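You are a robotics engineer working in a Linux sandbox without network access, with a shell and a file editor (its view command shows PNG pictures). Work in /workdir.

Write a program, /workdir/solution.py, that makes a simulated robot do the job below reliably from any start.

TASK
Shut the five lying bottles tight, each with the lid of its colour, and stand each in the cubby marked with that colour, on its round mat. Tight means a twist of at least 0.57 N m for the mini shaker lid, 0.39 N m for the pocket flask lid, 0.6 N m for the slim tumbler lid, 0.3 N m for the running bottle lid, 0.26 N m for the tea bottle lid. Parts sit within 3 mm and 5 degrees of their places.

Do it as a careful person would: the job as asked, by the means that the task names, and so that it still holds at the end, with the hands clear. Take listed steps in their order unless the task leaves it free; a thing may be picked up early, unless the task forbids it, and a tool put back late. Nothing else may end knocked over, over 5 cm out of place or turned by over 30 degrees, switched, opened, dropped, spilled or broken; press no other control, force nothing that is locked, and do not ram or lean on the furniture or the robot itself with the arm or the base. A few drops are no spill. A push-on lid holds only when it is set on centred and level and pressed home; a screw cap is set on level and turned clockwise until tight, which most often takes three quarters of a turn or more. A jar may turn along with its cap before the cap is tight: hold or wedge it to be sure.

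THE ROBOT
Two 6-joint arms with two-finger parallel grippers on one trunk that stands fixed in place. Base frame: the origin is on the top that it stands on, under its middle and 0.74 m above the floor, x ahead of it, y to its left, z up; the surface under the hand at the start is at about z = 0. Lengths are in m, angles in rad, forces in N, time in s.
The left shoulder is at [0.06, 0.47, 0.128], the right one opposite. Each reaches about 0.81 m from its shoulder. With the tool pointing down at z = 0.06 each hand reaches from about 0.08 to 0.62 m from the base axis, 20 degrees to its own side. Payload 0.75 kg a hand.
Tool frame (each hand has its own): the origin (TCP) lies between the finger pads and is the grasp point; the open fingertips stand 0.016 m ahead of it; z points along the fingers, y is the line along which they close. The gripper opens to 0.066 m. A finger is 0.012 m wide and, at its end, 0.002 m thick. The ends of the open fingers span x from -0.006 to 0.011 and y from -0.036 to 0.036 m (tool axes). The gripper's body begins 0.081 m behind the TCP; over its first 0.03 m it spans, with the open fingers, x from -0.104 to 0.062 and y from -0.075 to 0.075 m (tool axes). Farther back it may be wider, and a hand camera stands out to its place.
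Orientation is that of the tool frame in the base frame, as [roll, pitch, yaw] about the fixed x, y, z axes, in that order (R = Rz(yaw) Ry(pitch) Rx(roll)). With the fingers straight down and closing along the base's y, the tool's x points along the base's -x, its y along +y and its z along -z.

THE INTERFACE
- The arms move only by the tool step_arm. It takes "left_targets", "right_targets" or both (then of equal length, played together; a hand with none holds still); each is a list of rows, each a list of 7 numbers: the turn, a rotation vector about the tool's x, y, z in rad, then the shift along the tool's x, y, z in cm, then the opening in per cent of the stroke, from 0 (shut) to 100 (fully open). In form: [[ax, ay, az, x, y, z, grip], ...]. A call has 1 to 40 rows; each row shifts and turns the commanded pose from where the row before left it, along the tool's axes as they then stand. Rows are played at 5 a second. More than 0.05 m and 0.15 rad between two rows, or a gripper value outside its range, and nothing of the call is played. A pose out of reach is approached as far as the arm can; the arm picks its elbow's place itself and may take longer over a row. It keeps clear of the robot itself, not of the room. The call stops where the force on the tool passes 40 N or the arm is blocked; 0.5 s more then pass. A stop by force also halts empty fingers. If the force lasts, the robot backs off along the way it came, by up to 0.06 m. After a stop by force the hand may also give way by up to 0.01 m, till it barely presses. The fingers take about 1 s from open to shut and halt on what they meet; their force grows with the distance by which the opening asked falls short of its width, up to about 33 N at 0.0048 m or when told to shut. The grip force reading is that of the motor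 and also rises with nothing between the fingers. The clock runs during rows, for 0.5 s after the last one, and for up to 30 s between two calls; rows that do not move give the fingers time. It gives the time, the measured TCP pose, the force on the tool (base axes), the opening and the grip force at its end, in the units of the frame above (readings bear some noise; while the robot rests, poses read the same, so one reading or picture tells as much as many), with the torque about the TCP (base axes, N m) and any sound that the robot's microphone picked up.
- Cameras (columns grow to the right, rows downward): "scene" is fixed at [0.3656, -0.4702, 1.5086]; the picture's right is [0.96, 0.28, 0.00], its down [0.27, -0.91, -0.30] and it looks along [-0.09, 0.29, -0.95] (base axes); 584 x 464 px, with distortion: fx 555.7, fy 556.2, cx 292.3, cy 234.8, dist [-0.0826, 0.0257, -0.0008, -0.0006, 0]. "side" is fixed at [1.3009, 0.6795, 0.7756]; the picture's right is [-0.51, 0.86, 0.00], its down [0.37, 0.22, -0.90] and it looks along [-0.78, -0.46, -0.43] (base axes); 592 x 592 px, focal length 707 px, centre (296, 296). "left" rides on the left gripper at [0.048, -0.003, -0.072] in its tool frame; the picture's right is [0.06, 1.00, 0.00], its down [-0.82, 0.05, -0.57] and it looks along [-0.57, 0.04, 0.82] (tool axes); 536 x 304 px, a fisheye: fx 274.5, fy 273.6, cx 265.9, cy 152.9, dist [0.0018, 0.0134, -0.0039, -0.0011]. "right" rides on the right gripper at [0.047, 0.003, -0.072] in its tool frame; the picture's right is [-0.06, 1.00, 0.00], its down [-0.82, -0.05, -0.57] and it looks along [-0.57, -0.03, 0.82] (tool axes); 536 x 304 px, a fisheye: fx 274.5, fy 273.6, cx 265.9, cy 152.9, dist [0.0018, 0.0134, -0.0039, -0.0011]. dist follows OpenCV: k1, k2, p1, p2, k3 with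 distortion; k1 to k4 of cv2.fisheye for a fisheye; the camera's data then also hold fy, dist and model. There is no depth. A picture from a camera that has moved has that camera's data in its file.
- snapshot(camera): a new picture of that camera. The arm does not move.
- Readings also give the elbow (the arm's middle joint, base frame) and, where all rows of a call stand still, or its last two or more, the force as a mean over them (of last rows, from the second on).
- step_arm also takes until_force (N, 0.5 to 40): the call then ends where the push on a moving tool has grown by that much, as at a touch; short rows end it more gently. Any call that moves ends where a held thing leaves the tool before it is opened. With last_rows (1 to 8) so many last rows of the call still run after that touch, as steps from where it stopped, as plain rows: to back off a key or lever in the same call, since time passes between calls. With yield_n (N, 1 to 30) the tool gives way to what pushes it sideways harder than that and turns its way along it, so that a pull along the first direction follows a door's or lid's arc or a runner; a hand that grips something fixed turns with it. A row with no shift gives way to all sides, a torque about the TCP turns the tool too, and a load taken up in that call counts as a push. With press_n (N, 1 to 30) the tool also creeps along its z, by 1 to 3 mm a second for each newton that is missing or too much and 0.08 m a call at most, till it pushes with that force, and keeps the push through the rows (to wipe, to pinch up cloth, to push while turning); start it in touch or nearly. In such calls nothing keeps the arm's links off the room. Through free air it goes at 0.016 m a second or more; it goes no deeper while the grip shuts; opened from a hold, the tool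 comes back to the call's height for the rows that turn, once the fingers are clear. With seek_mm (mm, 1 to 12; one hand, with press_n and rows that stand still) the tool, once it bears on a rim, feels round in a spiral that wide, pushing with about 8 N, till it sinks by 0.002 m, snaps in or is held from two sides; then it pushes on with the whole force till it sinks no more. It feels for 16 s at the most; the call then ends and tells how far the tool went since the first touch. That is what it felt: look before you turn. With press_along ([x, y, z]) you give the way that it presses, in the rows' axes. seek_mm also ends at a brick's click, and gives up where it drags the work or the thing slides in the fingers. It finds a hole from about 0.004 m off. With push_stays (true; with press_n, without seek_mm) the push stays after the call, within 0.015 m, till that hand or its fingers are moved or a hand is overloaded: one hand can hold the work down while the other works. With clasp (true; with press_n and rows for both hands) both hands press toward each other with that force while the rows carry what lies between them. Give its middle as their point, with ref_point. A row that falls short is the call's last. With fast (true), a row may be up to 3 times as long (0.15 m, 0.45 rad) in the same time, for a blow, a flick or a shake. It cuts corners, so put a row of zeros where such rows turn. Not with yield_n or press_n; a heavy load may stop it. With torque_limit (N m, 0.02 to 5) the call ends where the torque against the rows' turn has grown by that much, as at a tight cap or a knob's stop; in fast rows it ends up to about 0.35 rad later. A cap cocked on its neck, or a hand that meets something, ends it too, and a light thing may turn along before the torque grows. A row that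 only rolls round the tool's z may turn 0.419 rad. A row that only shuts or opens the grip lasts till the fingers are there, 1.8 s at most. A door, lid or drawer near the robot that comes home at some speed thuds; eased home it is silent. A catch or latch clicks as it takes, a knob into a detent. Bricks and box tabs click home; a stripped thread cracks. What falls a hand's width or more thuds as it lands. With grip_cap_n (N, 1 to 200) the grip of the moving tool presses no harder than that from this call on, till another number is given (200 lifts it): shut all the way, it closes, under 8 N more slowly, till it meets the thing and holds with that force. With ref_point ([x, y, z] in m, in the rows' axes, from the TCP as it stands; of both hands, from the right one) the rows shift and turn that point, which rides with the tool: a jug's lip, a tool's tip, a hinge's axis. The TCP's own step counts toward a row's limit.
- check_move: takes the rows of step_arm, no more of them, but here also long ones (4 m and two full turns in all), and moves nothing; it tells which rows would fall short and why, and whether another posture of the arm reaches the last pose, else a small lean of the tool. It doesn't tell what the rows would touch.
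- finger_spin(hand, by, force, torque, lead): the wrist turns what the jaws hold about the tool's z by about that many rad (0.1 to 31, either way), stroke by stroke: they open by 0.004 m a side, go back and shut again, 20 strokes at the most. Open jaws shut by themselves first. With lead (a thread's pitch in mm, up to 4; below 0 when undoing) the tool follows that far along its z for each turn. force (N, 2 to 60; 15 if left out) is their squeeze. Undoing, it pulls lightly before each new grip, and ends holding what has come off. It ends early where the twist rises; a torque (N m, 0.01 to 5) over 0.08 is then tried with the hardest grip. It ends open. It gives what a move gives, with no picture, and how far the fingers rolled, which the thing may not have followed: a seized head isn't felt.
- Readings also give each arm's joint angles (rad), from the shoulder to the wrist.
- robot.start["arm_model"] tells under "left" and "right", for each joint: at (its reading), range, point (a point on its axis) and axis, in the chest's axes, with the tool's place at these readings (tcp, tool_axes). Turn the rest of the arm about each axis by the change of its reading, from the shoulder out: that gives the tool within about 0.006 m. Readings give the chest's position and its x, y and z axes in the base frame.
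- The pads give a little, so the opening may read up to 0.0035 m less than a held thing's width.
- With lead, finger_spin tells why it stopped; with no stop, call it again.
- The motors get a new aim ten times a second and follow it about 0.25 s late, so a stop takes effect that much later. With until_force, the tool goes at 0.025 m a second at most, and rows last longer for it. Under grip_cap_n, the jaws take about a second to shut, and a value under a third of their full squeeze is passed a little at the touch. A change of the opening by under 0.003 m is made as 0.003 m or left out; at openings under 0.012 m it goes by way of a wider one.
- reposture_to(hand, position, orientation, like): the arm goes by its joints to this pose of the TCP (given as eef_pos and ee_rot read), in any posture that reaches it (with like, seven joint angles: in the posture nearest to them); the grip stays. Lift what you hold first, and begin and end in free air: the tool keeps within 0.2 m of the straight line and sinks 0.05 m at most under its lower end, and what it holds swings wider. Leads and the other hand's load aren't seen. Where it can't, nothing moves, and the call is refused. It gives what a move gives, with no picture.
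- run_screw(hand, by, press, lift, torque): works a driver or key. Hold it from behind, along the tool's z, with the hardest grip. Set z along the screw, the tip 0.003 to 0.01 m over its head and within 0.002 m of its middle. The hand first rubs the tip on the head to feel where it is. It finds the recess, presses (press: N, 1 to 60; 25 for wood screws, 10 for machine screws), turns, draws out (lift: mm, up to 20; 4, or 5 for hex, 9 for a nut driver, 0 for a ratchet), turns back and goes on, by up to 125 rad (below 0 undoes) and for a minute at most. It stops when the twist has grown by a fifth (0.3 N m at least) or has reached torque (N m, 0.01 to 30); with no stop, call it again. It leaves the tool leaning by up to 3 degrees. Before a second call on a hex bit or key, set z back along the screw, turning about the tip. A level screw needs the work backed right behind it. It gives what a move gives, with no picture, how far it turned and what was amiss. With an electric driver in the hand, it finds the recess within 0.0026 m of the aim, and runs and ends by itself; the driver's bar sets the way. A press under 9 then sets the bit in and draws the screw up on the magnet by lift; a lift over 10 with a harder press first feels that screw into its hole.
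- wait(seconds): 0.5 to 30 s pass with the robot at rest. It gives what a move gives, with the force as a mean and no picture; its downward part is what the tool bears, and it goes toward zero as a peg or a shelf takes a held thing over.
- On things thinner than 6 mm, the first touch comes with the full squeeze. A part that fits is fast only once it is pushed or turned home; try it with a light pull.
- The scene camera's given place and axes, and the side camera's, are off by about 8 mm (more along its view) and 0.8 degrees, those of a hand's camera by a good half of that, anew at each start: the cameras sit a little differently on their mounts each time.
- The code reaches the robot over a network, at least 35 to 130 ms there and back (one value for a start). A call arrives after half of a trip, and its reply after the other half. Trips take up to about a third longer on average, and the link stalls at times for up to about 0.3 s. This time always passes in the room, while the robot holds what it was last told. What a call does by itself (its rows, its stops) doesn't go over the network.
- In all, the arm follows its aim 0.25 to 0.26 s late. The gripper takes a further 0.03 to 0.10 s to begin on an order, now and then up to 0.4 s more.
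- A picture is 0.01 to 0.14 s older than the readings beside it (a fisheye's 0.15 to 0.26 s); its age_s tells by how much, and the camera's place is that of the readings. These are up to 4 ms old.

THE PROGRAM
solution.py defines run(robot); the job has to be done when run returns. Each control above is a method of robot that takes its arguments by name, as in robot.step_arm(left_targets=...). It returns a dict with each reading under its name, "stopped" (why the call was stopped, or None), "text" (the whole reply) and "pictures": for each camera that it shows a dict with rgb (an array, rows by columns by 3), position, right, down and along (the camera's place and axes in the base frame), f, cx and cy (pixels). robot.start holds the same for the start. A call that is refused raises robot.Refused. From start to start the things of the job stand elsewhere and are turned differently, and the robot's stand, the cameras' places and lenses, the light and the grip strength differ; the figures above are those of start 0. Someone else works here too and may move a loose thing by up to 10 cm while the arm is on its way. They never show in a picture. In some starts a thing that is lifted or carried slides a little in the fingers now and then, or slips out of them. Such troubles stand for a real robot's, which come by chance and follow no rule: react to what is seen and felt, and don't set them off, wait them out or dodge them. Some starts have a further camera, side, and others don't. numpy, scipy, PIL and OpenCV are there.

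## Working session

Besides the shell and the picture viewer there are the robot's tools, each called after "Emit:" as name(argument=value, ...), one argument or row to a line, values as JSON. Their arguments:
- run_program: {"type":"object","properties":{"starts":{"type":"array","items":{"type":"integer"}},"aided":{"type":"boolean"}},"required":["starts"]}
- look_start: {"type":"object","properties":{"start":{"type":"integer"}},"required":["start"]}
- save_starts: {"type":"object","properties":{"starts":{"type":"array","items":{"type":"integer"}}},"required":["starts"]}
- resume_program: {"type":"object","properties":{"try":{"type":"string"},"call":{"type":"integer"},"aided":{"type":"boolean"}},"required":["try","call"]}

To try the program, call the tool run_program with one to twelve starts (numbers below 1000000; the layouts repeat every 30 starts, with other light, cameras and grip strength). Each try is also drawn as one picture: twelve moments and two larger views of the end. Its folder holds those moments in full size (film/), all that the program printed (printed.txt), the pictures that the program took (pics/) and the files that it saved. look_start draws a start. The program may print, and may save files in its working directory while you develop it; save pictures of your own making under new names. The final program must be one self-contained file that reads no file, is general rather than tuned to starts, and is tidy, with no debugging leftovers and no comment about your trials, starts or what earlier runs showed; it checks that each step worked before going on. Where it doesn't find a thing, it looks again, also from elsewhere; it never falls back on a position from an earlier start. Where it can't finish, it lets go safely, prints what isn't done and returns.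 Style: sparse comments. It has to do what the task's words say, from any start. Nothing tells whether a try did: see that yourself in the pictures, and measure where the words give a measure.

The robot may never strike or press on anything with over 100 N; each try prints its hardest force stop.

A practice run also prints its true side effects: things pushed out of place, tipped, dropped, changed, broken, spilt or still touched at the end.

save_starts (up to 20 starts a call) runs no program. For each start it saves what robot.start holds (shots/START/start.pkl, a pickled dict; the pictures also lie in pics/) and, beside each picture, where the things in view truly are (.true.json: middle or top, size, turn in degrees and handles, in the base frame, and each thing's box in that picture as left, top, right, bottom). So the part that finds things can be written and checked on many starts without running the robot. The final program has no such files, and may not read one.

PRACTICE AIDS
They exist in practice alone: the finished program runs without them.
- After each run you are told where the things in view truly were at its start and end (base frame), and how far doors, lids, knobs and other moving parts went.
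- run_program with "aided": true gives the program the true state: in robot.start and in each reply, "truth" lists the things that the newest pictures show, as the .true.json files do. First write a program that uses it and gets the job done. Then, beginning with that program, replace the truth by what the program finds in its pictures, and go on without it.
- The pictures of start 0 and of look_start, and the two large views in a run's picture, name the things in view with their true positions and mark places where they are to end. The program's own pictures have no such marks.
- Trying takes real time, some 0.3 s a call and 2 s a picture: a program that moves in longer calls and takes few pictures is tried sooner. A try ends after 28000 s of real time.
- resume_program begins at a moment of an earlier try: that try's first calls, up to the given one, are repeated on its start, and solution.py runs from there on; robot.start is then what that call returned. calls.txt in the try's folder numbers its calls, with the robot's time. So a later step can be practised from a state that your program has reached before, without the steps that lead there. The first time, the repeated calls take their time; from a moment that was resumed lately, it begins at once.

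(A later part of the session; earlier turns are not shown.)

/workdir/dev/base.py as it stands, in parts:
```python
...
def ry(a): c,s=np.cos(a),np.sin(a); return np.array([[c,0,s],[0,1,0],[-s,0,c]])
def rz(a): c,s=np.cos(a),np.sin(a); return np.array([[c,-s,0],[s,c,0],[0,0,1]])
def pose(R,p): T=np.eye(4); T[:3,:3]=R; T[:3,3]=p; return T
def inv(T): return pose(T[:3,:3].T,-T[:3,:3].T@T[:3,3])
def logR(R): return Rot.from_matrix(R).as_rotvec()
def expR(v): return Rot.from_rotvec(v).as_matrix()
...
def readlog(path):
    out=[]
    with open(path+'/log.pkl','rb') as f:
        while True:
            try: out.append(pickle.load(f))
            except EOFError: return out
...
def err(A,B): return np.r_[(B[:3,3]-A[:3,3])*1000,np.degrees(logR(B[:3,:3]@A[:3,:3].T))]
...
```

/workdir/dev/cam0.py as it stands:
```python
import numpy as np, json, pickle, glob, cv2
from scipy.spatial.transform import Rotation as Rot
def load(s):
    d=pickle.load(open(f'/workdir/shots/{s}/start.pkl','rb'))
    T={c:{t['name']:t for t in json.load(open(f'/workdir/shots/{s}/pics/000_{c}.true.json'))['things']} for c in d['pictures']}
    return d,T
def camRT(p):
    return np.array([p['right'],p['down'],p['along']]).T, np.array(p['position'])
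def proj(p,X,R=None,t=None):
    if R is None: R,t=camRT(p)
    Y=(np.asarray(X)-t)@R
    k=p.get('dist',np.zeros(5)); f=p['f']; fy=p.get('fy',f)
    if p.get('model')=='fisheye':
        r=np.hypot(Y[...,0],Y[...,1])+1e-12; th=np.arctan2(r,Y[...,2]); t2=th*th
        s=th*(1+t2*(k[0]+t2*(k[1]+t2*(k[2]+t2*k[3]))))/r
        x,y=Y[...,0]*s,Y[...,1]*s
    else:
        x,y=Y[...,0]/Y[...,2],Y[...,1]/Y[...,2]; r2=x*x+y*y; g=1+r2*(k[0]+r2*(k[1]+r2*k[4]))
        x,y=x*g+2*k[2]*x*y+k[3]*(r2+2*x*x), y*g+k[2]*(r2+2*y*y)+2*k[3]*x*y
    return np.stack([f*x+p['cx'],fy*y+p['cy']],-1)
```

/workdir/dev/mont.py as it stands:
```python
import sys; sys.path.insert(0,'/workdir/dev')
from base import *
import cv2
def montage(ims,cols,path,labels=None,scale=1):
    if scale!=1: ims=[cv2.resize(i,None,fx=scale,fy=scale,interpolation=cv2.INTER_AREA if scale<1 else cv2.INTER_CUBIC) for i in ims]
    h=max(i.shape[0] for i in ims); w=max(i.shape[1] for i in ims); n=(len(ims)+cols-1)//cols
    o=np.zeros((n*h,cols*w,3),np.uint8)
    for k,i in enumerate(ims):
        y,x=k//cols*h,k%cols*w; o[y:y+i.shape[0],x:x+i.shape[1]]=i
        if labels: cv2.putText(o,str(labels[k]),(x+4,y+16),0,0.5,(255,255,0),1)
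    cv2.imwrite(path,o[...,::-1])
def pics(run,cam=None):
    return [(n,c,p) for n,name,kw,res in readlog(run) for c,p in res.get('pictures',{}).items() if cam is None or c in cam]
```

View /workdir/pics/a.png

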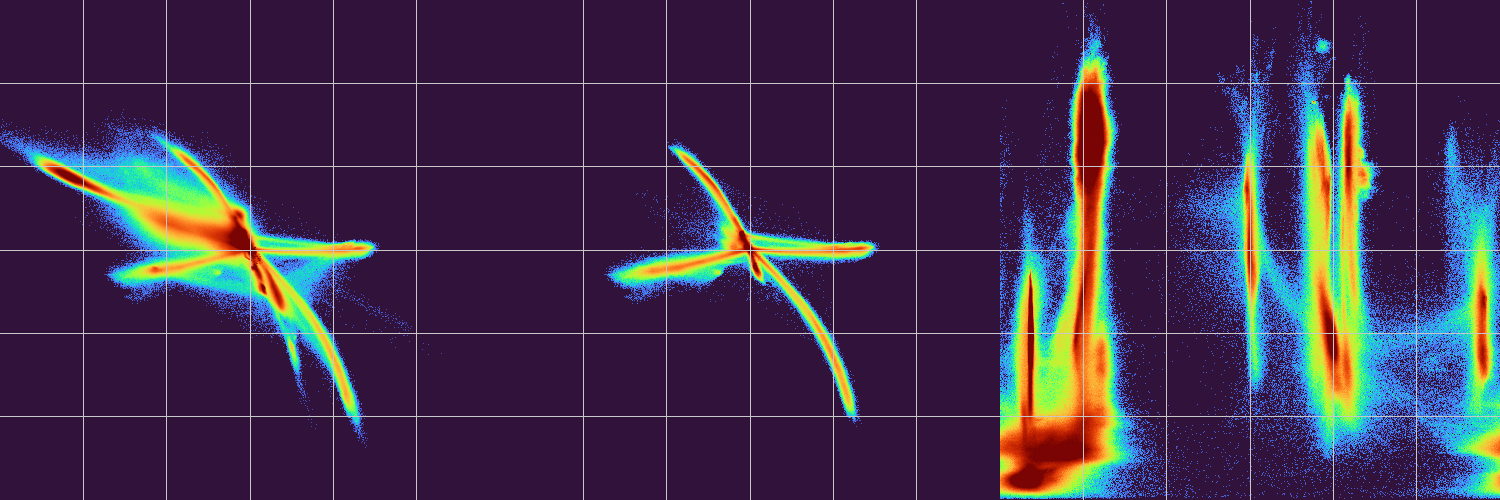

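```bash
cd /workdir; cat > dev/vis.py <<'E'
from base import *
import cv2
COL={'mini shaker':'pink','tea bottle':'orange','slim tumbler':'cream','pocket flask':'blue','running bottle':'green'}
def band(x,lo,hi,soft): return np.clip(np.minimum(x-lo,hi-x)/soft+0.5,0,1)
# hue centre, hue half width, chroma range, brightness range
TINT={'pink':(-2,24,.16,9,.08,9),'orange':(52,16,.58,9,.12,9),'green':(170,19,.2,9,.06,9),'blue':(234,19,.33,9,.08,1.1),
      'cream':(78,24,.075,.27,.36,9),'wood':(61,22,.2,.62,.05,.85)}
def likeness(rgb,name):
    l=np.log(np.maximum(rgb,0)+0.03); a=l[...,0]-l[...,1]; b=(l[...,0]+l[...,1])/2-l[...,2]; c=np.hypot(a,b); v=rgb.max(-1)
    if name=='black': return band(v,-1,.36,.1)*band(c*(v+.03),-1,.042,.02)
    h,dh,c0,c1,v0,v1=TINT[name]
    d=(np.degrees(np.arctan2(b,a))-h+180)%360-180
    return band(d,-dh,dh,10)*band(c,c0,c1,c0*.5)*band(v,v0,v1,v0*.5)
def unit(v): return v/np.linalg.norm(v,axis=-1,keepdims=True)
def apply(T,X): return np.asarray(X)@T[:3,:3].T+T[:3,3]
def twist(x): return pose(expR(x[:3]),x[3:])
class View:
    def __init__(s,p,white=None):
        s.p=p; s.f=p['f']; s.fy=p.get('fy',s.f); s.k=np.array(p.get('dist',np.zeros(5)),float); s.fish=p.get('model')=='fisheye'
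        R=np.array([p['right'],p['down'],p['along']]).T; u,_,v=np.linalg.svd(R); s.T=pose(u@v,p['position'])
        s.white=s.table_grey() if white is None else white
        s.im=(p['rgb']/s.white).astype('f')
    def table_grey(s):
        im=s.p['rgb']; g=np.stack(np.meshgrid(np.arange(.28,.46,.01),np.arange(-.5,.5,.01),[0]),-1).reshape(-1,3)
        u=s.project(apply(inv(s.T),g)); u=u[s.inside(u)].round().astype(int); v=im[u[:,1],u[:,0]].astype(float)
        return np.median(v[v.min(1)>0.6*np.percentile(v.min(1),80)],0)
    def inside(s,u,m=1):
        h,w=s.p['rgb'].shape[:2]; return (u[...,0]>=m)&(u[...,1]>=m)&(u[...,0]<=w-1-m)&(u[...,1]<=h-1-m)
    def project(s,Y):
        k=s.k
        if s.fish:
            r=np.hypot(Y[...,0],Y[...,1])+1e-12; th=np.arctan2(r,Y[...,2]); t2=th*th
            g=th*(1+t2*(k[0]+t2*(k[1]+t2*(k[2]+t2*k[3]))))/r; g=np.where(th<1.5,g,1e4/r); x,y=Y[...,0]*g,Y[...,1]*g
        else:
            z=np.maximum(Y[...,2],1e-3); x,y=Y[...,0]/z,Y[...,1]/z; r2=np.minimum(x*x+y*y,2); g=1+r2*(k[0]+r2*(k[1]+r2*k[4]))
            x,y=x*g+2*k[2]*x*y+k[3]*(r2+2*x*x), y*g+k[2]*(r2+2*y*y)+2*k[3]*x*y
        return np.stack([s.f*x+s.p['cx']+PX,s.fy*y+s.p['cy']+PX],-1)
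    def rays(s,u):
        K=np.array([[s.f,0,s.p['cx']+PX],[0,s.fy,s.p['cy']+PX],[0,0,1]]); u=np.asarray(u,float).reshape(-1,1,2)
        xy=(cv2.fisheye.undistortPoints(u,K,s.k) if s.fish else cv2.undistortPoints(u,K,s.k))[:,0]
        return unit(np.c_[xy,np.ones(len(xy))])
    def sample(s,u):
        u=u.astype('f'); return cv2.remap(s.im,u[...,0],u[...,1],cv2.INTER_LINEAR,borderMode=cv2.BORDER_REPLICATE)
    def edges(s,X,n,tint,reach):
        """offset (px) of the colour's border from the points X along the outward normals n, and its strength"""
        t=np.arange(-reach-3,reach+3.1,0.5); u=s.project(unit(X)[:,None]+t[:,None]/s.f*n[:,None]); c=s.sample(u); m=len(t)-12
        mean=lambda A,i,j:sum(A[:,k:k+m] for k in range(i,j))/(j-i)
        ci,co=mean(c,0,4),mean(c,9,13); d=ci-co
        sc=likeness(ci,tint)*(1-likeness(co,tint))*(s.inside(u[:,:m])&s.inside(u[:,12:]))
        d=d-(0.85 if tint=='cream' else 0.5 if tint!='black' else 0)*d.mean(-1,keepdims=True)*(co.mean(-1,keepdims=True)>.45)
        slope=((mean(c,4,6)-mean(c,7,9))*d).sum(-1)/np.maximum(((ci-co)*d).sum(-1),1e-4)
        j=np.argmax(sc*np.clip(slope,0,1)*np.linalg.norm(d,axis=-1)**.5*np.exp(-(t[6:-6]/reach)**2*.7),1); i=np.arange(len(X))
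        ci,co,d=ci[i,j],co[i,j],d[i,j]; w=sc[i,j]
        seg=c[i[:,None],j[:,None]+np.arange(3,10)]
        frac=((seg-co[:,None])*d[:,None]).sum(-1)/np.maximum(((ci-co)*d).sum(-1),1e-4)[:,None]
        e=t[j+6]+(frac.clip(-.15,1.15).sum(1)-3.5)*0.5
        if tint!='black': w=w*(1-likeness(co,'black'))
        return e,w*(slope[i,j]>.3)
PX=0.0
class Solid:
    """solid of revolution about z; profile rows: radius, height, whether the stretch up to the next row is coloured"""
    def __init__(s,tint,prof): s.tint=tint; s.P=np.array(prof,float)
    def hit(s,C,D):
        best=np.full(len(D),np.inf); lab=np.zeros(len(D))
        for (r0,h0,col),(r1,h1,_) in zip(s.P,s.P[1:]):
            with np.errstate(all='ignore'):
                if abs(h1-h0)<1e-9:
                    t=(h0-C[2])/D[:,2]; r=np.hypot(C[0]+t*D[:,0],C[1]+t*D[:,1]); cand=[(t,(r>=min(r0,r1))&(r<=max(r0,r1)))]
                else:
                    k=(r1-r0)/(h1-h0); q=r0+k*(C[2]-h0); a=D[:,0]**2+D[:,1]**2-(k*D[:,2])**2; b=C[0]*D[:,0]+C[1]*D[:,1]-q*k*D[:,2]
                    root=np.sqrt(b*b-a*(C[0]**2+C[1]**2-q*q)); cand=[]
                    for t in ((-b-root)/a,(-b+root)/a):
                        z=C[2]+t*D[:,2]; cand.append((t,(z>=min(h0,h1))&(z<=max(h0,h1))))
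                for t,ok in cand:
                    ok=ok&(t>0)&(t<best); best[ok]=t[ok]; lab[ok]=col
        return lab,best
    def outline(s,C,f,gap=5):
        step=gap*np.linalg.norm(C-[0,0,s.P[:,1].mean()])/f; X=[];T=[];I=[]
        for i,(r,h,_) in enumerate(s.P):
            if r>0:
                a=np.linspace(0,2*np.pi,int(np.clip(2*np.pi*r/step,24,90)),endpoint=False)+.01
                X.append(np.c_[r*np.cos(a),r*np.sin(a),h+0*a]); T.append(np.c_[-np.sin(a),np.cos(a),0*a]); I.append(i+0*a)
        for i,((r0,h0,col),(r1,h1,_)) in enumerate(zip(s.P,s.P[1:])):
            if abs(h1-h0)<1e-9 or not col: continue
            q=(r0+(r1-r0)/(h1-h0)*(C[2]-h0))/np.hypot(C[0],C[1])
            if abs(q)<1:
                m=int(np.clip(abs(h1-h0)/step,1,40)); t=(np.arange(m)+.5)/m; r=r0+t*(r1-r0)
                for a in np.arctan2(C[1],C[0])+np.array([1,-1])*np.arccos(q):
                    X.append(np.c_[r*np.cos(a),r*np.sin(a),h0+t*(h1-h0)]); T.append(np.tile([(r1-r0)*np.cos(a),(r1-r0)*np.sin(a),h1-h0],(m,1))); I.append(i+t)
        X,T,I=np.vstack(X),np.vstack(T),np.concatenate(I); V=unit(X-C); N=unit(np.cross(T,V))
        a,b,c,d=s.hit(C,np.vstack([V+e/f*N for e in (-2.5,-.01,.01,2.5)]))[0].reshape(4,-1)
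        ok=(a==b)&(c==d)&(b!=c); s.I=I[ok]
        return [(s.tint,X[ok],(N*(b-c)[:,None])[ok])]
def steel(t,r,rn,L,sh): return Solid(t,[(0,0,0),(r,0,0),(r,.008,1),(r,L-.021-sh,1),(rn,L-.021,0),(rn,L,0),(0,L,0)])
def plastic(t,r,rn,L,sh): return Solid(t,[(0,0,1),(r,0,1),(r,L-.021-sh,1),(rn,L-.021,1),(rn,L,1),(0,L,1)])
BOT={'pink':plastic('pink',.0275,.0237,.145,.002),'green':plastic('green',.0265,.016,.158,.015),'orange':steel('orange',.0255,.021,.15,.005),
     'cream':steel('cream',.027,.0235,.135,.003),'blue':steel('blue',.0235,.019,.158,.004)}
def lid(t,r,h,ri): return Solid(t,[(0,0,1),(r,0,1),(r,h,1),(0,h,1)])
LID={'pink':lid('pink',.028,.026,0),'green':lid('green',.0215,.026,0),'orange':lid('orange',.025,.027,0),'cream':lid('cream',.0275,.027,0),'blue':lid('blue',.0235,.031,0)}
def truth_pose(t):
    c=np.array(t['centre'],float)
    if 'lid' in t['name']: return LID[COL[t['name'][:-4]]],pose(np.eye(3),[c[0],c[1],t['foot_top_z'][0]])
    b=BOT[COL[t['name']]]; R=rz(np.radians(t['yaw']-90))@ry(np.radians(t['tilt']))
    if t['tilt']==90 and t['foot_top_z'][0]==0: c[2]=b.P[:,0].max()
    return b,pose(R,c-R[:,2]*b.P[-1,1]/2)
def measure(v,Tc,shape,To,reach):
    """edge points of a shape: world points, world normals scaled to px per m, offsets, weights"""
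    M=inv(Tc)@To; out=[]
    for tint,X,N in shape.outline(inv(M)[:3,3],v.f):
        Xc=apply(M,X); Nc=N@M[:3,:3].T
        if len(X)==0: continue
        e,w=v.edges(Xc,Nc,tint,reach)
        out.append((apply(To,X),N@To[:3,:3].T*(v.f/np.linalg.norm(Xc,axis=1))[:,None],e,w))
    if not out: return np.zeros((0,3)),np.zeros((0,3)),np.zeros(0),np.zeros(0)
    return tuple(np.concatenate(a) for a in zip(*out))
def draw(v,Tc,items,k=2,reach=3):
    im=cv2.resize(v.p['rgb'],None,fx=k,fy=k,interpolation=cv2.INTER_CUBIC)
    for sh,To in items:
        X,G,e,w=measure(v,Tc,sh,To,reach); u=v.project(apply(inv(Tc),X))
        for a,ww,ee in zip(u,w,e):
            if v.inside(a): cv2.circle(im,tuple(((a+.5)*k-.5).round().astype(int)),1,(255,255,0) if ww>.3 and abs(ee)<1 else (255,0,0) if ww>.3 else (0,255,255),-1)
    return im
class Rack:
    def __init__(s,**kw):
        s.d=dict(pitch=.129,mat=.038,floor=.0105,top=.23,front=.038,lip=.05,back=-.055,half=.328,tagw=.036,tagd=.046); s.d.update(kw); s.order=['blue','green','orange','pink','cream']
    def boxes(s):
        d=s.d; B=[((d['back'],-d['half'],0),(d['lip'],d['half'],d['floor']-.0006)),((d['back'],-d['half'],d['top']-.01),(d['front'],d['half'],d['top'])),((d['back'],-d['half'],0),(d['back']+.01,d['half'],d['top']))]
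        for i in range(6):
            y=(i-2.5)*d['pitch']; B.append(((d['back'],y-.005,0),(d['front'],y+.005,d['top'])))
        return np.array(B)
    def blocked(s,C,D,far=np.inf):
        B=s.boxes()
        with np.errstate(all='ignore'): t=(B[None]-C)/D[:,None,None]
        a,b=t.min(2).max(-1),t.max(2).min(-1)
        return ((a<b)&(a>0)&(a<np.reshape(far,(-1,1)))).any(1)
    def outline(s,C,f):
        d=s.d; out=[]
        def normals(X,T,O): N=unit(np.cross(T,X-C)); return N*np.sign((N*O).sum(1))[:,None]
        a=np.linspace(0,2*np.pi,40,endpoint=False); O=np.c_[np.cos(a),np.sin(a),0*a]; s.keep=[]
        for i,t in enumerate(s.order):
            y=(i-2)*d['pitch']; X=O*d['mat']+[0,y,d['floor']]; N=normals(X,np.c_[-O[:,1],O[:,0],0*a],O); dist=np.linalg.norm(X-C,axis=1)
            ok=~s.blocked(C,unit(X-C),dist-.003)&~s.blocked(C,unit(X+O*.006-C),dist-.01); out.append((t,X[ok],N[ok]))
            if C[2]>d['top']+.05:
                k=np.linspace(-.8,.8,6); z=0*k
                X=np.r_[np.c_[d['front']-d['tagd']+z,y+k*d['tagw'],z],np.c_[d['front']-d['tagd']*(1+k)/2,y+d['tagw']+z,z],np.c_[d['front']-d['tagd']*(1+k)/2,y-d['tagw']+z,z]]+[0,0,d['top']]
                O2=np.repeat([[-1,0,0],[0,1,0],[0,-1,0]],6,0); out.append((t,X,normals(X,np.cross(O2,[0,0,1]),O2)))
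        k=np.linspace(-.97,.97,40); z=0*k; X=[];T=[]
        for x,h in ((d['lip'],0),(d['lip'],d['floor']-.0006),(d['back'],0),(d['back'],d['top']),(d['front'],d['top'])):
            X.append(np.c_[x+z,k*d['half'],h+z]); T.append(np.tile([0,1,0],(40,1)))
        k=np.linspace(.05,.95,8); z=0*k
        for y in (-d['half'],d['half']):
            for h in (0,d['top']): X.append(np.c_[d['back']+k*(d['front']-d['back']),y+z,h+z]); T.append(np.tile([1,0,0],(8,1)))
            for x in (d['back'],d['front']): X.append(np.c_[x+z,y+z,k*d['top']]); T.append(np.tile([0,0,1],(8,1)))
        X,T=np.vstack(X),np.vstack(T); V=unit(X-C); N=unit(np.cross(T,V)); b,c=s.blocked(C,V-N*.4/f),s.blocked(C,V+N*.4/f)
        ok=b!=c; out.append(('wood',X[ok],(N*(1.*b-c)[:,None])[ok]))
        return out
E
cat > dev/t1.py <<'E'
from vis import *
from mont import montage
from cam0 import load
def fitcam(v,items,Tc,sig,reaches=(24,16,10,6,4,3,3)):
    T0=Tc.copy()
    for reach in reaches:
        X,G,e,w=(np.concatenate(a) for a in zip(*[measure(v,Tc,sh,To,reach) for sh,To in items]))
        J=-np.c_[np.cross(X-Tc[:3,3],G),G]; x=np.zeros(6); x0=np.r_[logR(Tc[:3,:3]@T0[:3,:3].T),Tc[:3,3]-T0[:3,3]]
        for sc in (reach/2,reach/4,reach/6,reach/8):
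            W=w/(1+((e-J@x)/max(sc,.5))**2)/max(sc,.7)**2; H=J.T@(W[:,None]*J)+np.diag(1/sig**2); x=np.linalg.solve(H,J.T@(W*e)-x0/sig**2)
        Tc=pose(expR(x[:3])@Tc[:3,:3],Tc[:3,3]+x[3:])
    return Tc,H,(w*(abs(e)<1)).sum()
if __name__=='__main__':
  L=readlog('runs/005_start6'); items=[truth_pose(t) for t in L[0][3]['truth']]; ims=[]; white={}
  for n,name,kw,res in L:
    for c,p in res.get('pictures',{}).items():
        if c not in ('left','right'): continue
        v=View(p,white.get(c)); white[c]=v.white
        if n not in (13,26,29,32,35,41,44,86,98,113): continue
        t=time.time(); Tc,H,k=fitcam(v,items,v.T,np.r_[[.06]*3,[.01]*3]); print(n,c,err(v.T,Tc).round(1),k,time.time()-t)
        ims.append(draw(v,Tc,items+[(Rack(),pose(np.eye(3),[.155,0,0]))])[::1])
  montage(ims[:10],2,'pics/a.png',scale=.75)
E
python3 dev/t1.py
```

```text
13 left [ 5.3  7.2 -3.2  0.4  1.3 -2.5] 220.03217 0.10657644271850586
26 left [ 1.2 -7.5  1.   1.8  0.7 -2.2] 205.30998 0.21261048316955566
29 left [-6.2 -0.1 -5.6  0.9  1.2 -2.3] 203.61398 0.12157964706420898
32 left [ 5.2 -5.5  1.3  2.   0.4 -2.1] 148.46973 0.1318502426147461
35 left [-8.5 -0.4 -5.8  0.7 -1.3 -3.4] 151.41216 0.12114739418029785
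41 left [ 1.6  8.9 -4.3 -1.3  0.6 -3. ] 137.86612 0.12216997146606445
44 left [ 1.6  8.3 -5.3 -1.6  0.9 -2.6] 198.19228 0.12847566604614258
98 right [ 0.6 -0.5  0.1 -2.3  0.5 -4.2] 204.49835 0.12343621253967285
113 right [ 1.8 -1.8 -0.8 -4.3  1.  -1.3] 173.827 0.12862420082092285
```

View /workdir/pics/a.png

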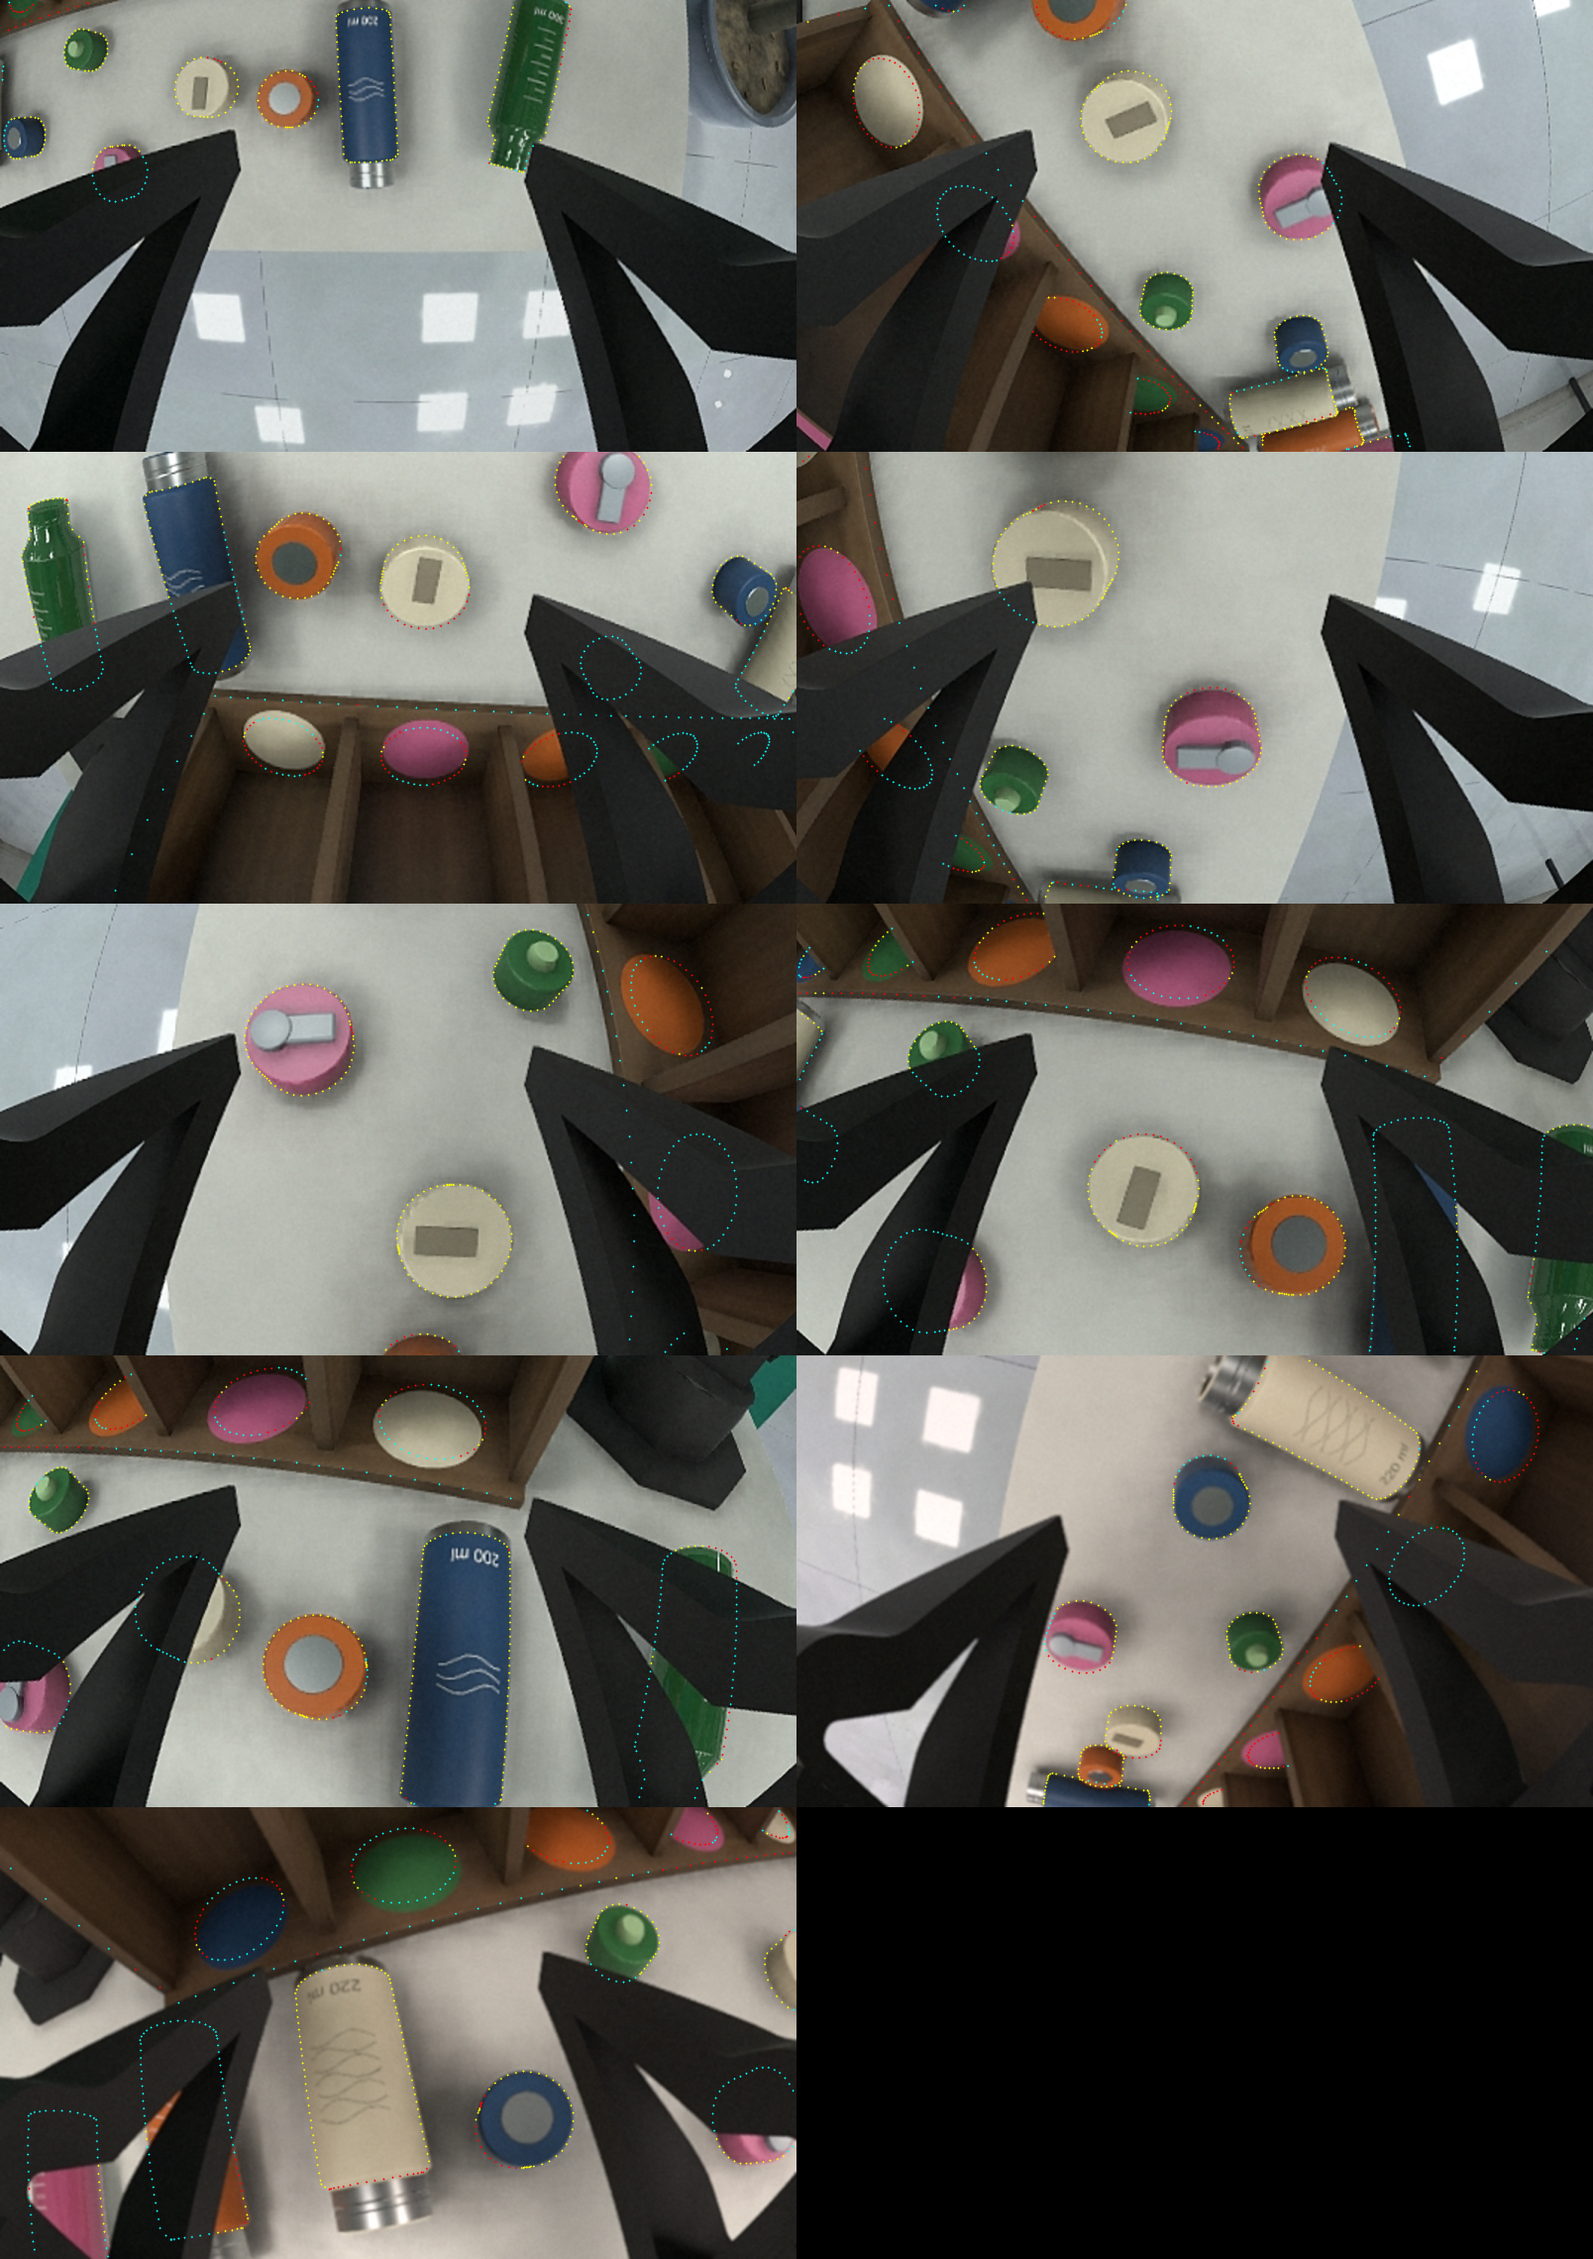

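```bash
cd /workdir; cat > dev/ba.py <<'E'
from vis import *
import vis
from mont import montage
from cam0 import load
from t1 import fitcam
import scipy.sparse as sp, scipy.sparse.linalg as spl
PAR={}
for t,(r,rn,L,sh) in dict(pink=(.0275,.0237,.145,.002),green=(.0265,.016,.158,.015),orange=(.0255,.021,.15,.005),cream=(.027,.0235,.135,.003),blue=(.0235,.019,.158,.004)).items():
    PAR['B'+t]=dict(r=r,rn=rn,L=L,sh=sh,nk=.021,ring=.008,ch=.001)
for t,(r,h) in dict(pink=(.028,.026),green=(.0215,.026),orange=(.025,.027),cream=(.0275,.027),blue=(.0235,.031)).items(): PAR['L'+t]=dict(r=r,h=h,ch=.001)
PAR['rack']=dict(Rack().d)
if os.path.exists('/workdir/dev/par.pkl'): PAR=pickle.load(open('/workdir/dev/par.pkl','rb'))
def make(k,d=None):
    d=d or PAR[k]
    if k=='rack': return Rack(**d)
    t=k[1:]; r=d['r']
    if k[0]=='L': return Solid(t,[(0,0,1),(r,0,1),(r,d['h']-d['ch'],1),(r-d['ch'],d['h'],1),(0,d['h'],1)])
    L=d['L']; c=1*(t in('pink','green'))
    return Solid(t,[(0,0,c)]+([(r-d['ch'],0,1),(r,d['ch'],1)] if c else [(r,0,0),(r,d['ring'],1)])+[(r,L-d['nk']-d['sh'],1),(d['rn'],L-d['nk'],c),(d['rn'],L,c),(0,L,c)])
def key(t): return 'L'+COL[t['name'][:-4]] if 'lid' in t['name'] else 'B'+COL[t['name']]
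def pts(shape,C,f):
    o=shape.outline(C,f); return np.vstack([x[1] for x in o])
def scene_set(truth,views):
    S=dict(views=views,Tc=[v.T.copy() for v in views],obj={key(t):truth_pose(t)[1] for t in truth})
    S['obj0']={k:T.copy() for k,T in S['obj'].items()}
    items=[(make(k),T) for k,T in S['obj'].items()]; ok=[]
    for i,v in enumerate(views):
        S['Tc'][i],H,n=fitcam(v,items,v.T,np.r_[[.05 if v.fish else .012]*3,[.008]*3]); ok.append(n>70)
    S['views']=[v for v,o in zip(views,ok) if o]; S['Tc']=[v for v,o in zip(S['Tc'],ok) if o]
    best=None; R=make('rack')
    vs=[i for i,v in enumerate(S['views']) if not v.fish][:2]
    for x in np.arange(.14,.25,.01):
        for y in (-.04,-.02,0,.02,.04):
            T=pose(np.eye(3),[x,y,0]); sc=sum(measure(S['views'][i],S['Tc'][i],R,T,4)[3].sum() for i in vs)
            if best is None or sc>best[0]: best=(sc,T)
    S['obj']['rack']=best[1]; S['obj0']['rack']=best[1].copy()
    return S
def step(sets,reach,shape=True,rreach=None):
    idx={}; 
    def ix(k,n):
        if k not in idx: idx[k]=(sum(v[1] for v in idx.values()),n)
        return np.arange(idx[k][0],idx[k][0]+n)
    rowsJ=[];E=[];W=[];pri=[]
    shapes={k:make(k) for k in PAR}; pert={k:[make(k,{**d,a:d[a]+1e-7}) for a in d] for k,d in PAR.items()}
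    for si,S in enumerate(sets):
        for k,T in S['obj'].items():
            T0=S['obj0'][k]; sig=np.r_[1e-5,1e-5,.05,.05,.05,1e-5] if k=='rack' else np.r_[1e-4,1e-4,.005,.0004,.0004,1e-4 if k[0]=='L' else .0003]
            pri.append((ix((si,k),6),np.r_[logR(T[:3,:3]@T0[:3,:3].T),T[:3,3]-T0[:3,3]],sig))
        for vi,(v,Tc) in enumerate(zip(S['views'],S['Tc'])):
            ic=ix((si,vi),6); pri.append((ic,np.r_[logR(Tc[:3,:3]@v.T[:3,:3].T),Tc[:3,3]-v.T[:3,3]],np.r_[[.05]*3,[.015]*3]))
            for k,T in S['obj'].items():
                X,G,e,w=measure(v,Tc,shapes[k],T,(rreach or reach) if k=='rack' else reach); ok=w>.3
                if ok.sum()<5: continue
                cols=np.r_[ic,ix((si,k),6)]; J=np.c_[-np.cross(X-Tc[:3,3],G),-G,np.cross(X-T[:3,3],G),G]
                if shape:
                    C=(inv(T)@Tc)[:3,3]; X0=apply(inv(T),X); Js=[]
                    for s2 in pert[k]:
                        X1=pts(s2,C,v.f); d=(X1-X0)/1e-7 if X1.shape==X0.shape else 0*X0; d[np.abs(d).max(1)>5]=0; Js.append((G*(d@T[:3,:3].T)).sum(1))
                    J=np.c_[J,np.array(Js).T]; cols=np.r_[cols,ix(k,len(Js))]
                rowsJ.append((cols,J[ok],e[ok],w[ok]*(1 if v.fish else .3),k))
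    n=sum(v[1] for v in idx.values()); x=np.zeros(n)
    for sc in (reach/2,reach/4,.5):
        H=np.eye(n)*1e-3; g=np.zeros(n)
        for c,x0,sig in pri: H[c,c]+=1/sig**2; g[c]-=x0/sig**2
        for k in PAR:
            if k in idx: c=ix(k,idx[k][1]); H[c,c]+=1/.001**2
        for c,J,e,w,k in rowsJ:
            W=w/(1+((e-J@x[c])/sc)**2)/.7**2; H[np.ix_(c,c)]+=J.T@(W[:,None]*J); g[c]+=J.T@(W*e)
        x=np.linalg.solve(H,g)
    up=lambda T,d: pose(expR(d[:3])@T[:3,:3],T[:3,3]+d[3:])
    Cov=np.linalg.inv(H)
    for si,S in enumerate(sets):
        for k in S['obj']: S['obj'][k]=up(S['obj'][k],x[ix((si,k),6)])
        S['Tc']=[up(T,x[ix((si,vi),6)]) for vi,T in enumerate(S['Tc'])]
        S['cov']=[Cov[np.ix_(ix((si,vi),6),ix((si,vi),6))] for vi in range(len(S['Tc']))]
    for k in PAR:
        if k in idx:
            for a,d in zip(PAR[k],x[ix(k,idx[k][1])]): PAR[k][a]=max(PAR[k][a]+d,1e-4) if a in('ch','sh') else PAR[k][a]+d
    res={}
    for c,J,e,w,k in rowsJ: res.setdefault(k,[]).append(e-J@x[c])
    print('reach',reach,{k:round(float(np.median(np.abs(np.concatenate(r)))),2) for k,r in res.items()},flush=True)
def runviews(run,cams=('left','right','scene','side'),skip=lambda n,c:False):
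    L=readlog(run); V=[]; white={}; last=None
    for n,name,kw,res in L:
        if 'clock' in res: last=res
        for c,p in res.get('pictures',{}).items():
            if c not in cams or (n and c not in('left','right')) or skip(n,c): continue
            v=View(p,white.get(c)); white[c]=v.white; v.n=n; v.cam=c; v.read={k:x for k,x in last.items() if k!='pictures'}; V.append(v)
    return L[0][3]['truth'],V
if __name__=='__main__':
    sets=[scene_set(*runviews('runs/005_start6'))]
    for s in (1,2,3,5,16,21,12,10):
        d,T=load(s); sets.append(scene_set(list({k:v for c in T for k,v in T[c].items()}.values()),[View(p) for p in d['pictures'].values()]))
    for reach,sh in ((6,0),(4,0),(3,1),(3,1),(2,1),(2,1),(2,1)): step(sets,reach,sh)
    for k,d in PAR.items(): print(k,{a:round(float(b)*1000,2) for a,b in d.items()})
    for S in sets: print(err(np.eye(4),S['obj']['rack']).round(1))
    pickle.dump(PAR,open('/workdir/dev/par.pkl','wb'))
    S=sets[0]; pickle.dump([(v.n,v.cam,v.read,v.T,T,C) for v,T,C in zip(S['views'],S['Tc'],S['cov'])],open('/workdir/dev/poses6.pkl','wb'))
E
time python3 dev/ba.py
```

```text
reach 6 {'Bpink': 0.48, 'Bblue': 0.24, 'Bcream': 0.31, 'Bgreen': 0.42, 'Borange': 0.2, 'Lpink': 0.27, 'Lblue': 0.23, 'Lcream': 0.3, 'Lgreen': 0.19, 'Lorange': 0.28, 'rack': 0.3}
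reach 4 {'Bpink': 0.47, 'Bblue': 0.22, 'Bcream': 0.28, 'Bgreen': 0.43, 'Borange': 0.15, 'Lpink': 0.26, 'Lblue': 0.2, 'Lcream': 0.31, 'Lgreen': 0.18, 'Lorange': 0.27, 'rack': 0.26}
reach 3 {'Bpink': 0.18, 'Bblue': 0.15, 'Bcream': 0.21, 'Bgreen': 0.2, 'Borange': 0.12, 'Lpink': 0.17, 'Lblue': 0.16, 'Lcream': 0.26, 'Lgreen': 0.14, 'Lorange': 0.14, 'rack': 0.13}
reach 3 {'Bpink': 0.16, 'Bblue': 0.15, 'Bcream': 0.2, 'Bgreen': 0.2, 'Borange': 0.09, 'Lpink': 0.15, 'Lblue': 0.15, 'Lcream': 0.26, 'Lgreen': 0.13, 'Lorange': 0.14, 'rack': 0.11}
reach 2 {'Bpink': 0.15, 'Bblue': 0.14, 'Bcream': 0.19, 'Bgreen': 0.19, 'Borange': 0.09, 'Lpink': 0.15, 'Lblue': 0.14, 'Lcream': 0.24, 'Lgreen': 0.13, 'Lorange': 0.13, 'rack': 0.1}
reach 2 {'Bpink': 0.15, 'Bblue': 0.14, 'Bcream': 0.19, 'Bgreen': 0.19, 'Borange': 0.09, 'Lpink': 0.15, 'Lblue': 0.14, 'Lcream': 0.24, 'Lgreen': 0.13, 'Lorange': 0.13, 'rack': 0.1}
reach 2 {'Bpink': 0.15, 'Bblue': 0.14, 'Bcream': 0.19, 'Bgreen': 0.19, 'Borange': 0.09, 'Lpink': 0.15, 'Lblue': 0.14, 'Lcream': 0.24, 'Lgreen': 0.13, 'Lorange': 0.13, 'rack': 0.1}
Bpink {'r': 26.36, 'rn': 22.9, 'L': 145.12, 'sh': 0.58, 'nk': 22.1, 'ring': 8.0, 'ch': 0.79}
Bgreen {'r': 25.5, 'rn': 16.12, 'L': 157.96, 'sh': 13.72, 'nk': 20.66, 'ring': 8.0, 'ch': 0.52}
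Borange {'r': 25.61, 'rn': 20.75, 'L': 150.14, 'sh': 3.55, 'nk': 20.54, 'ring': 7.63, 'ch': 1.0}
Bcream {'r': 27.22, 'rn': 23.3, 'L': 135.59, 'sh': 3.4, 'nk': 20.58, 'ring': 7.88, 'ch': 1.0}
Bblue {'r': 23.66, 'rn': 19.33, 'L': 158.39, 'sh': 3.33, 'nk': 20.61, 'ring': 7.94, 'ch': 1.0}
Lpink {'r': 28.32, 'h': 23.2, 'ch': 0.99}
Lgreen {'r': 21.6, 'h': 25.88, 'ch': 0.95}
Lorange {'r': 25.01, 'h': 28.62, 'ch': 1.39}
Lcream {'r': 27.49, 'h': 26.07, 'ch': 1.61}
Lblue {'r': 23.57, 'h': 33.16, 'ch': 2.63}
rack {'pitch': 127.85, 'mat': 37.89, 'floor': 12.14, 'top': 234.01, 'front': 35.43, 'lip': 47.99, 'back': -56.46, 'half': 325.49, 'tagw': 35.07, 'tagd': 32.66}
[164.1  -0.    0.    0.   -0.   -0. ]
[214.6   0.2   0.    0.   -0.   -0. ]
[214.2  -0.1  -0.   -0.    0.    0. ]
[214.8   0.1   0.    0.   -0.    0. ]
[213.8  -0.2  -0.    0.    0.    0. ]
[214.5   0.    0.    0.   -0.    0. ]
[214.5  49.5   0.   -0.   -0.    0.1]
[214.1  -0.4   0.    0.   -0.    0. ]
[214.6   1.5   0.    0.   -0.   -0.1]
real	0m46.311s
user	0m46.778s
sys	0m0.498s
```

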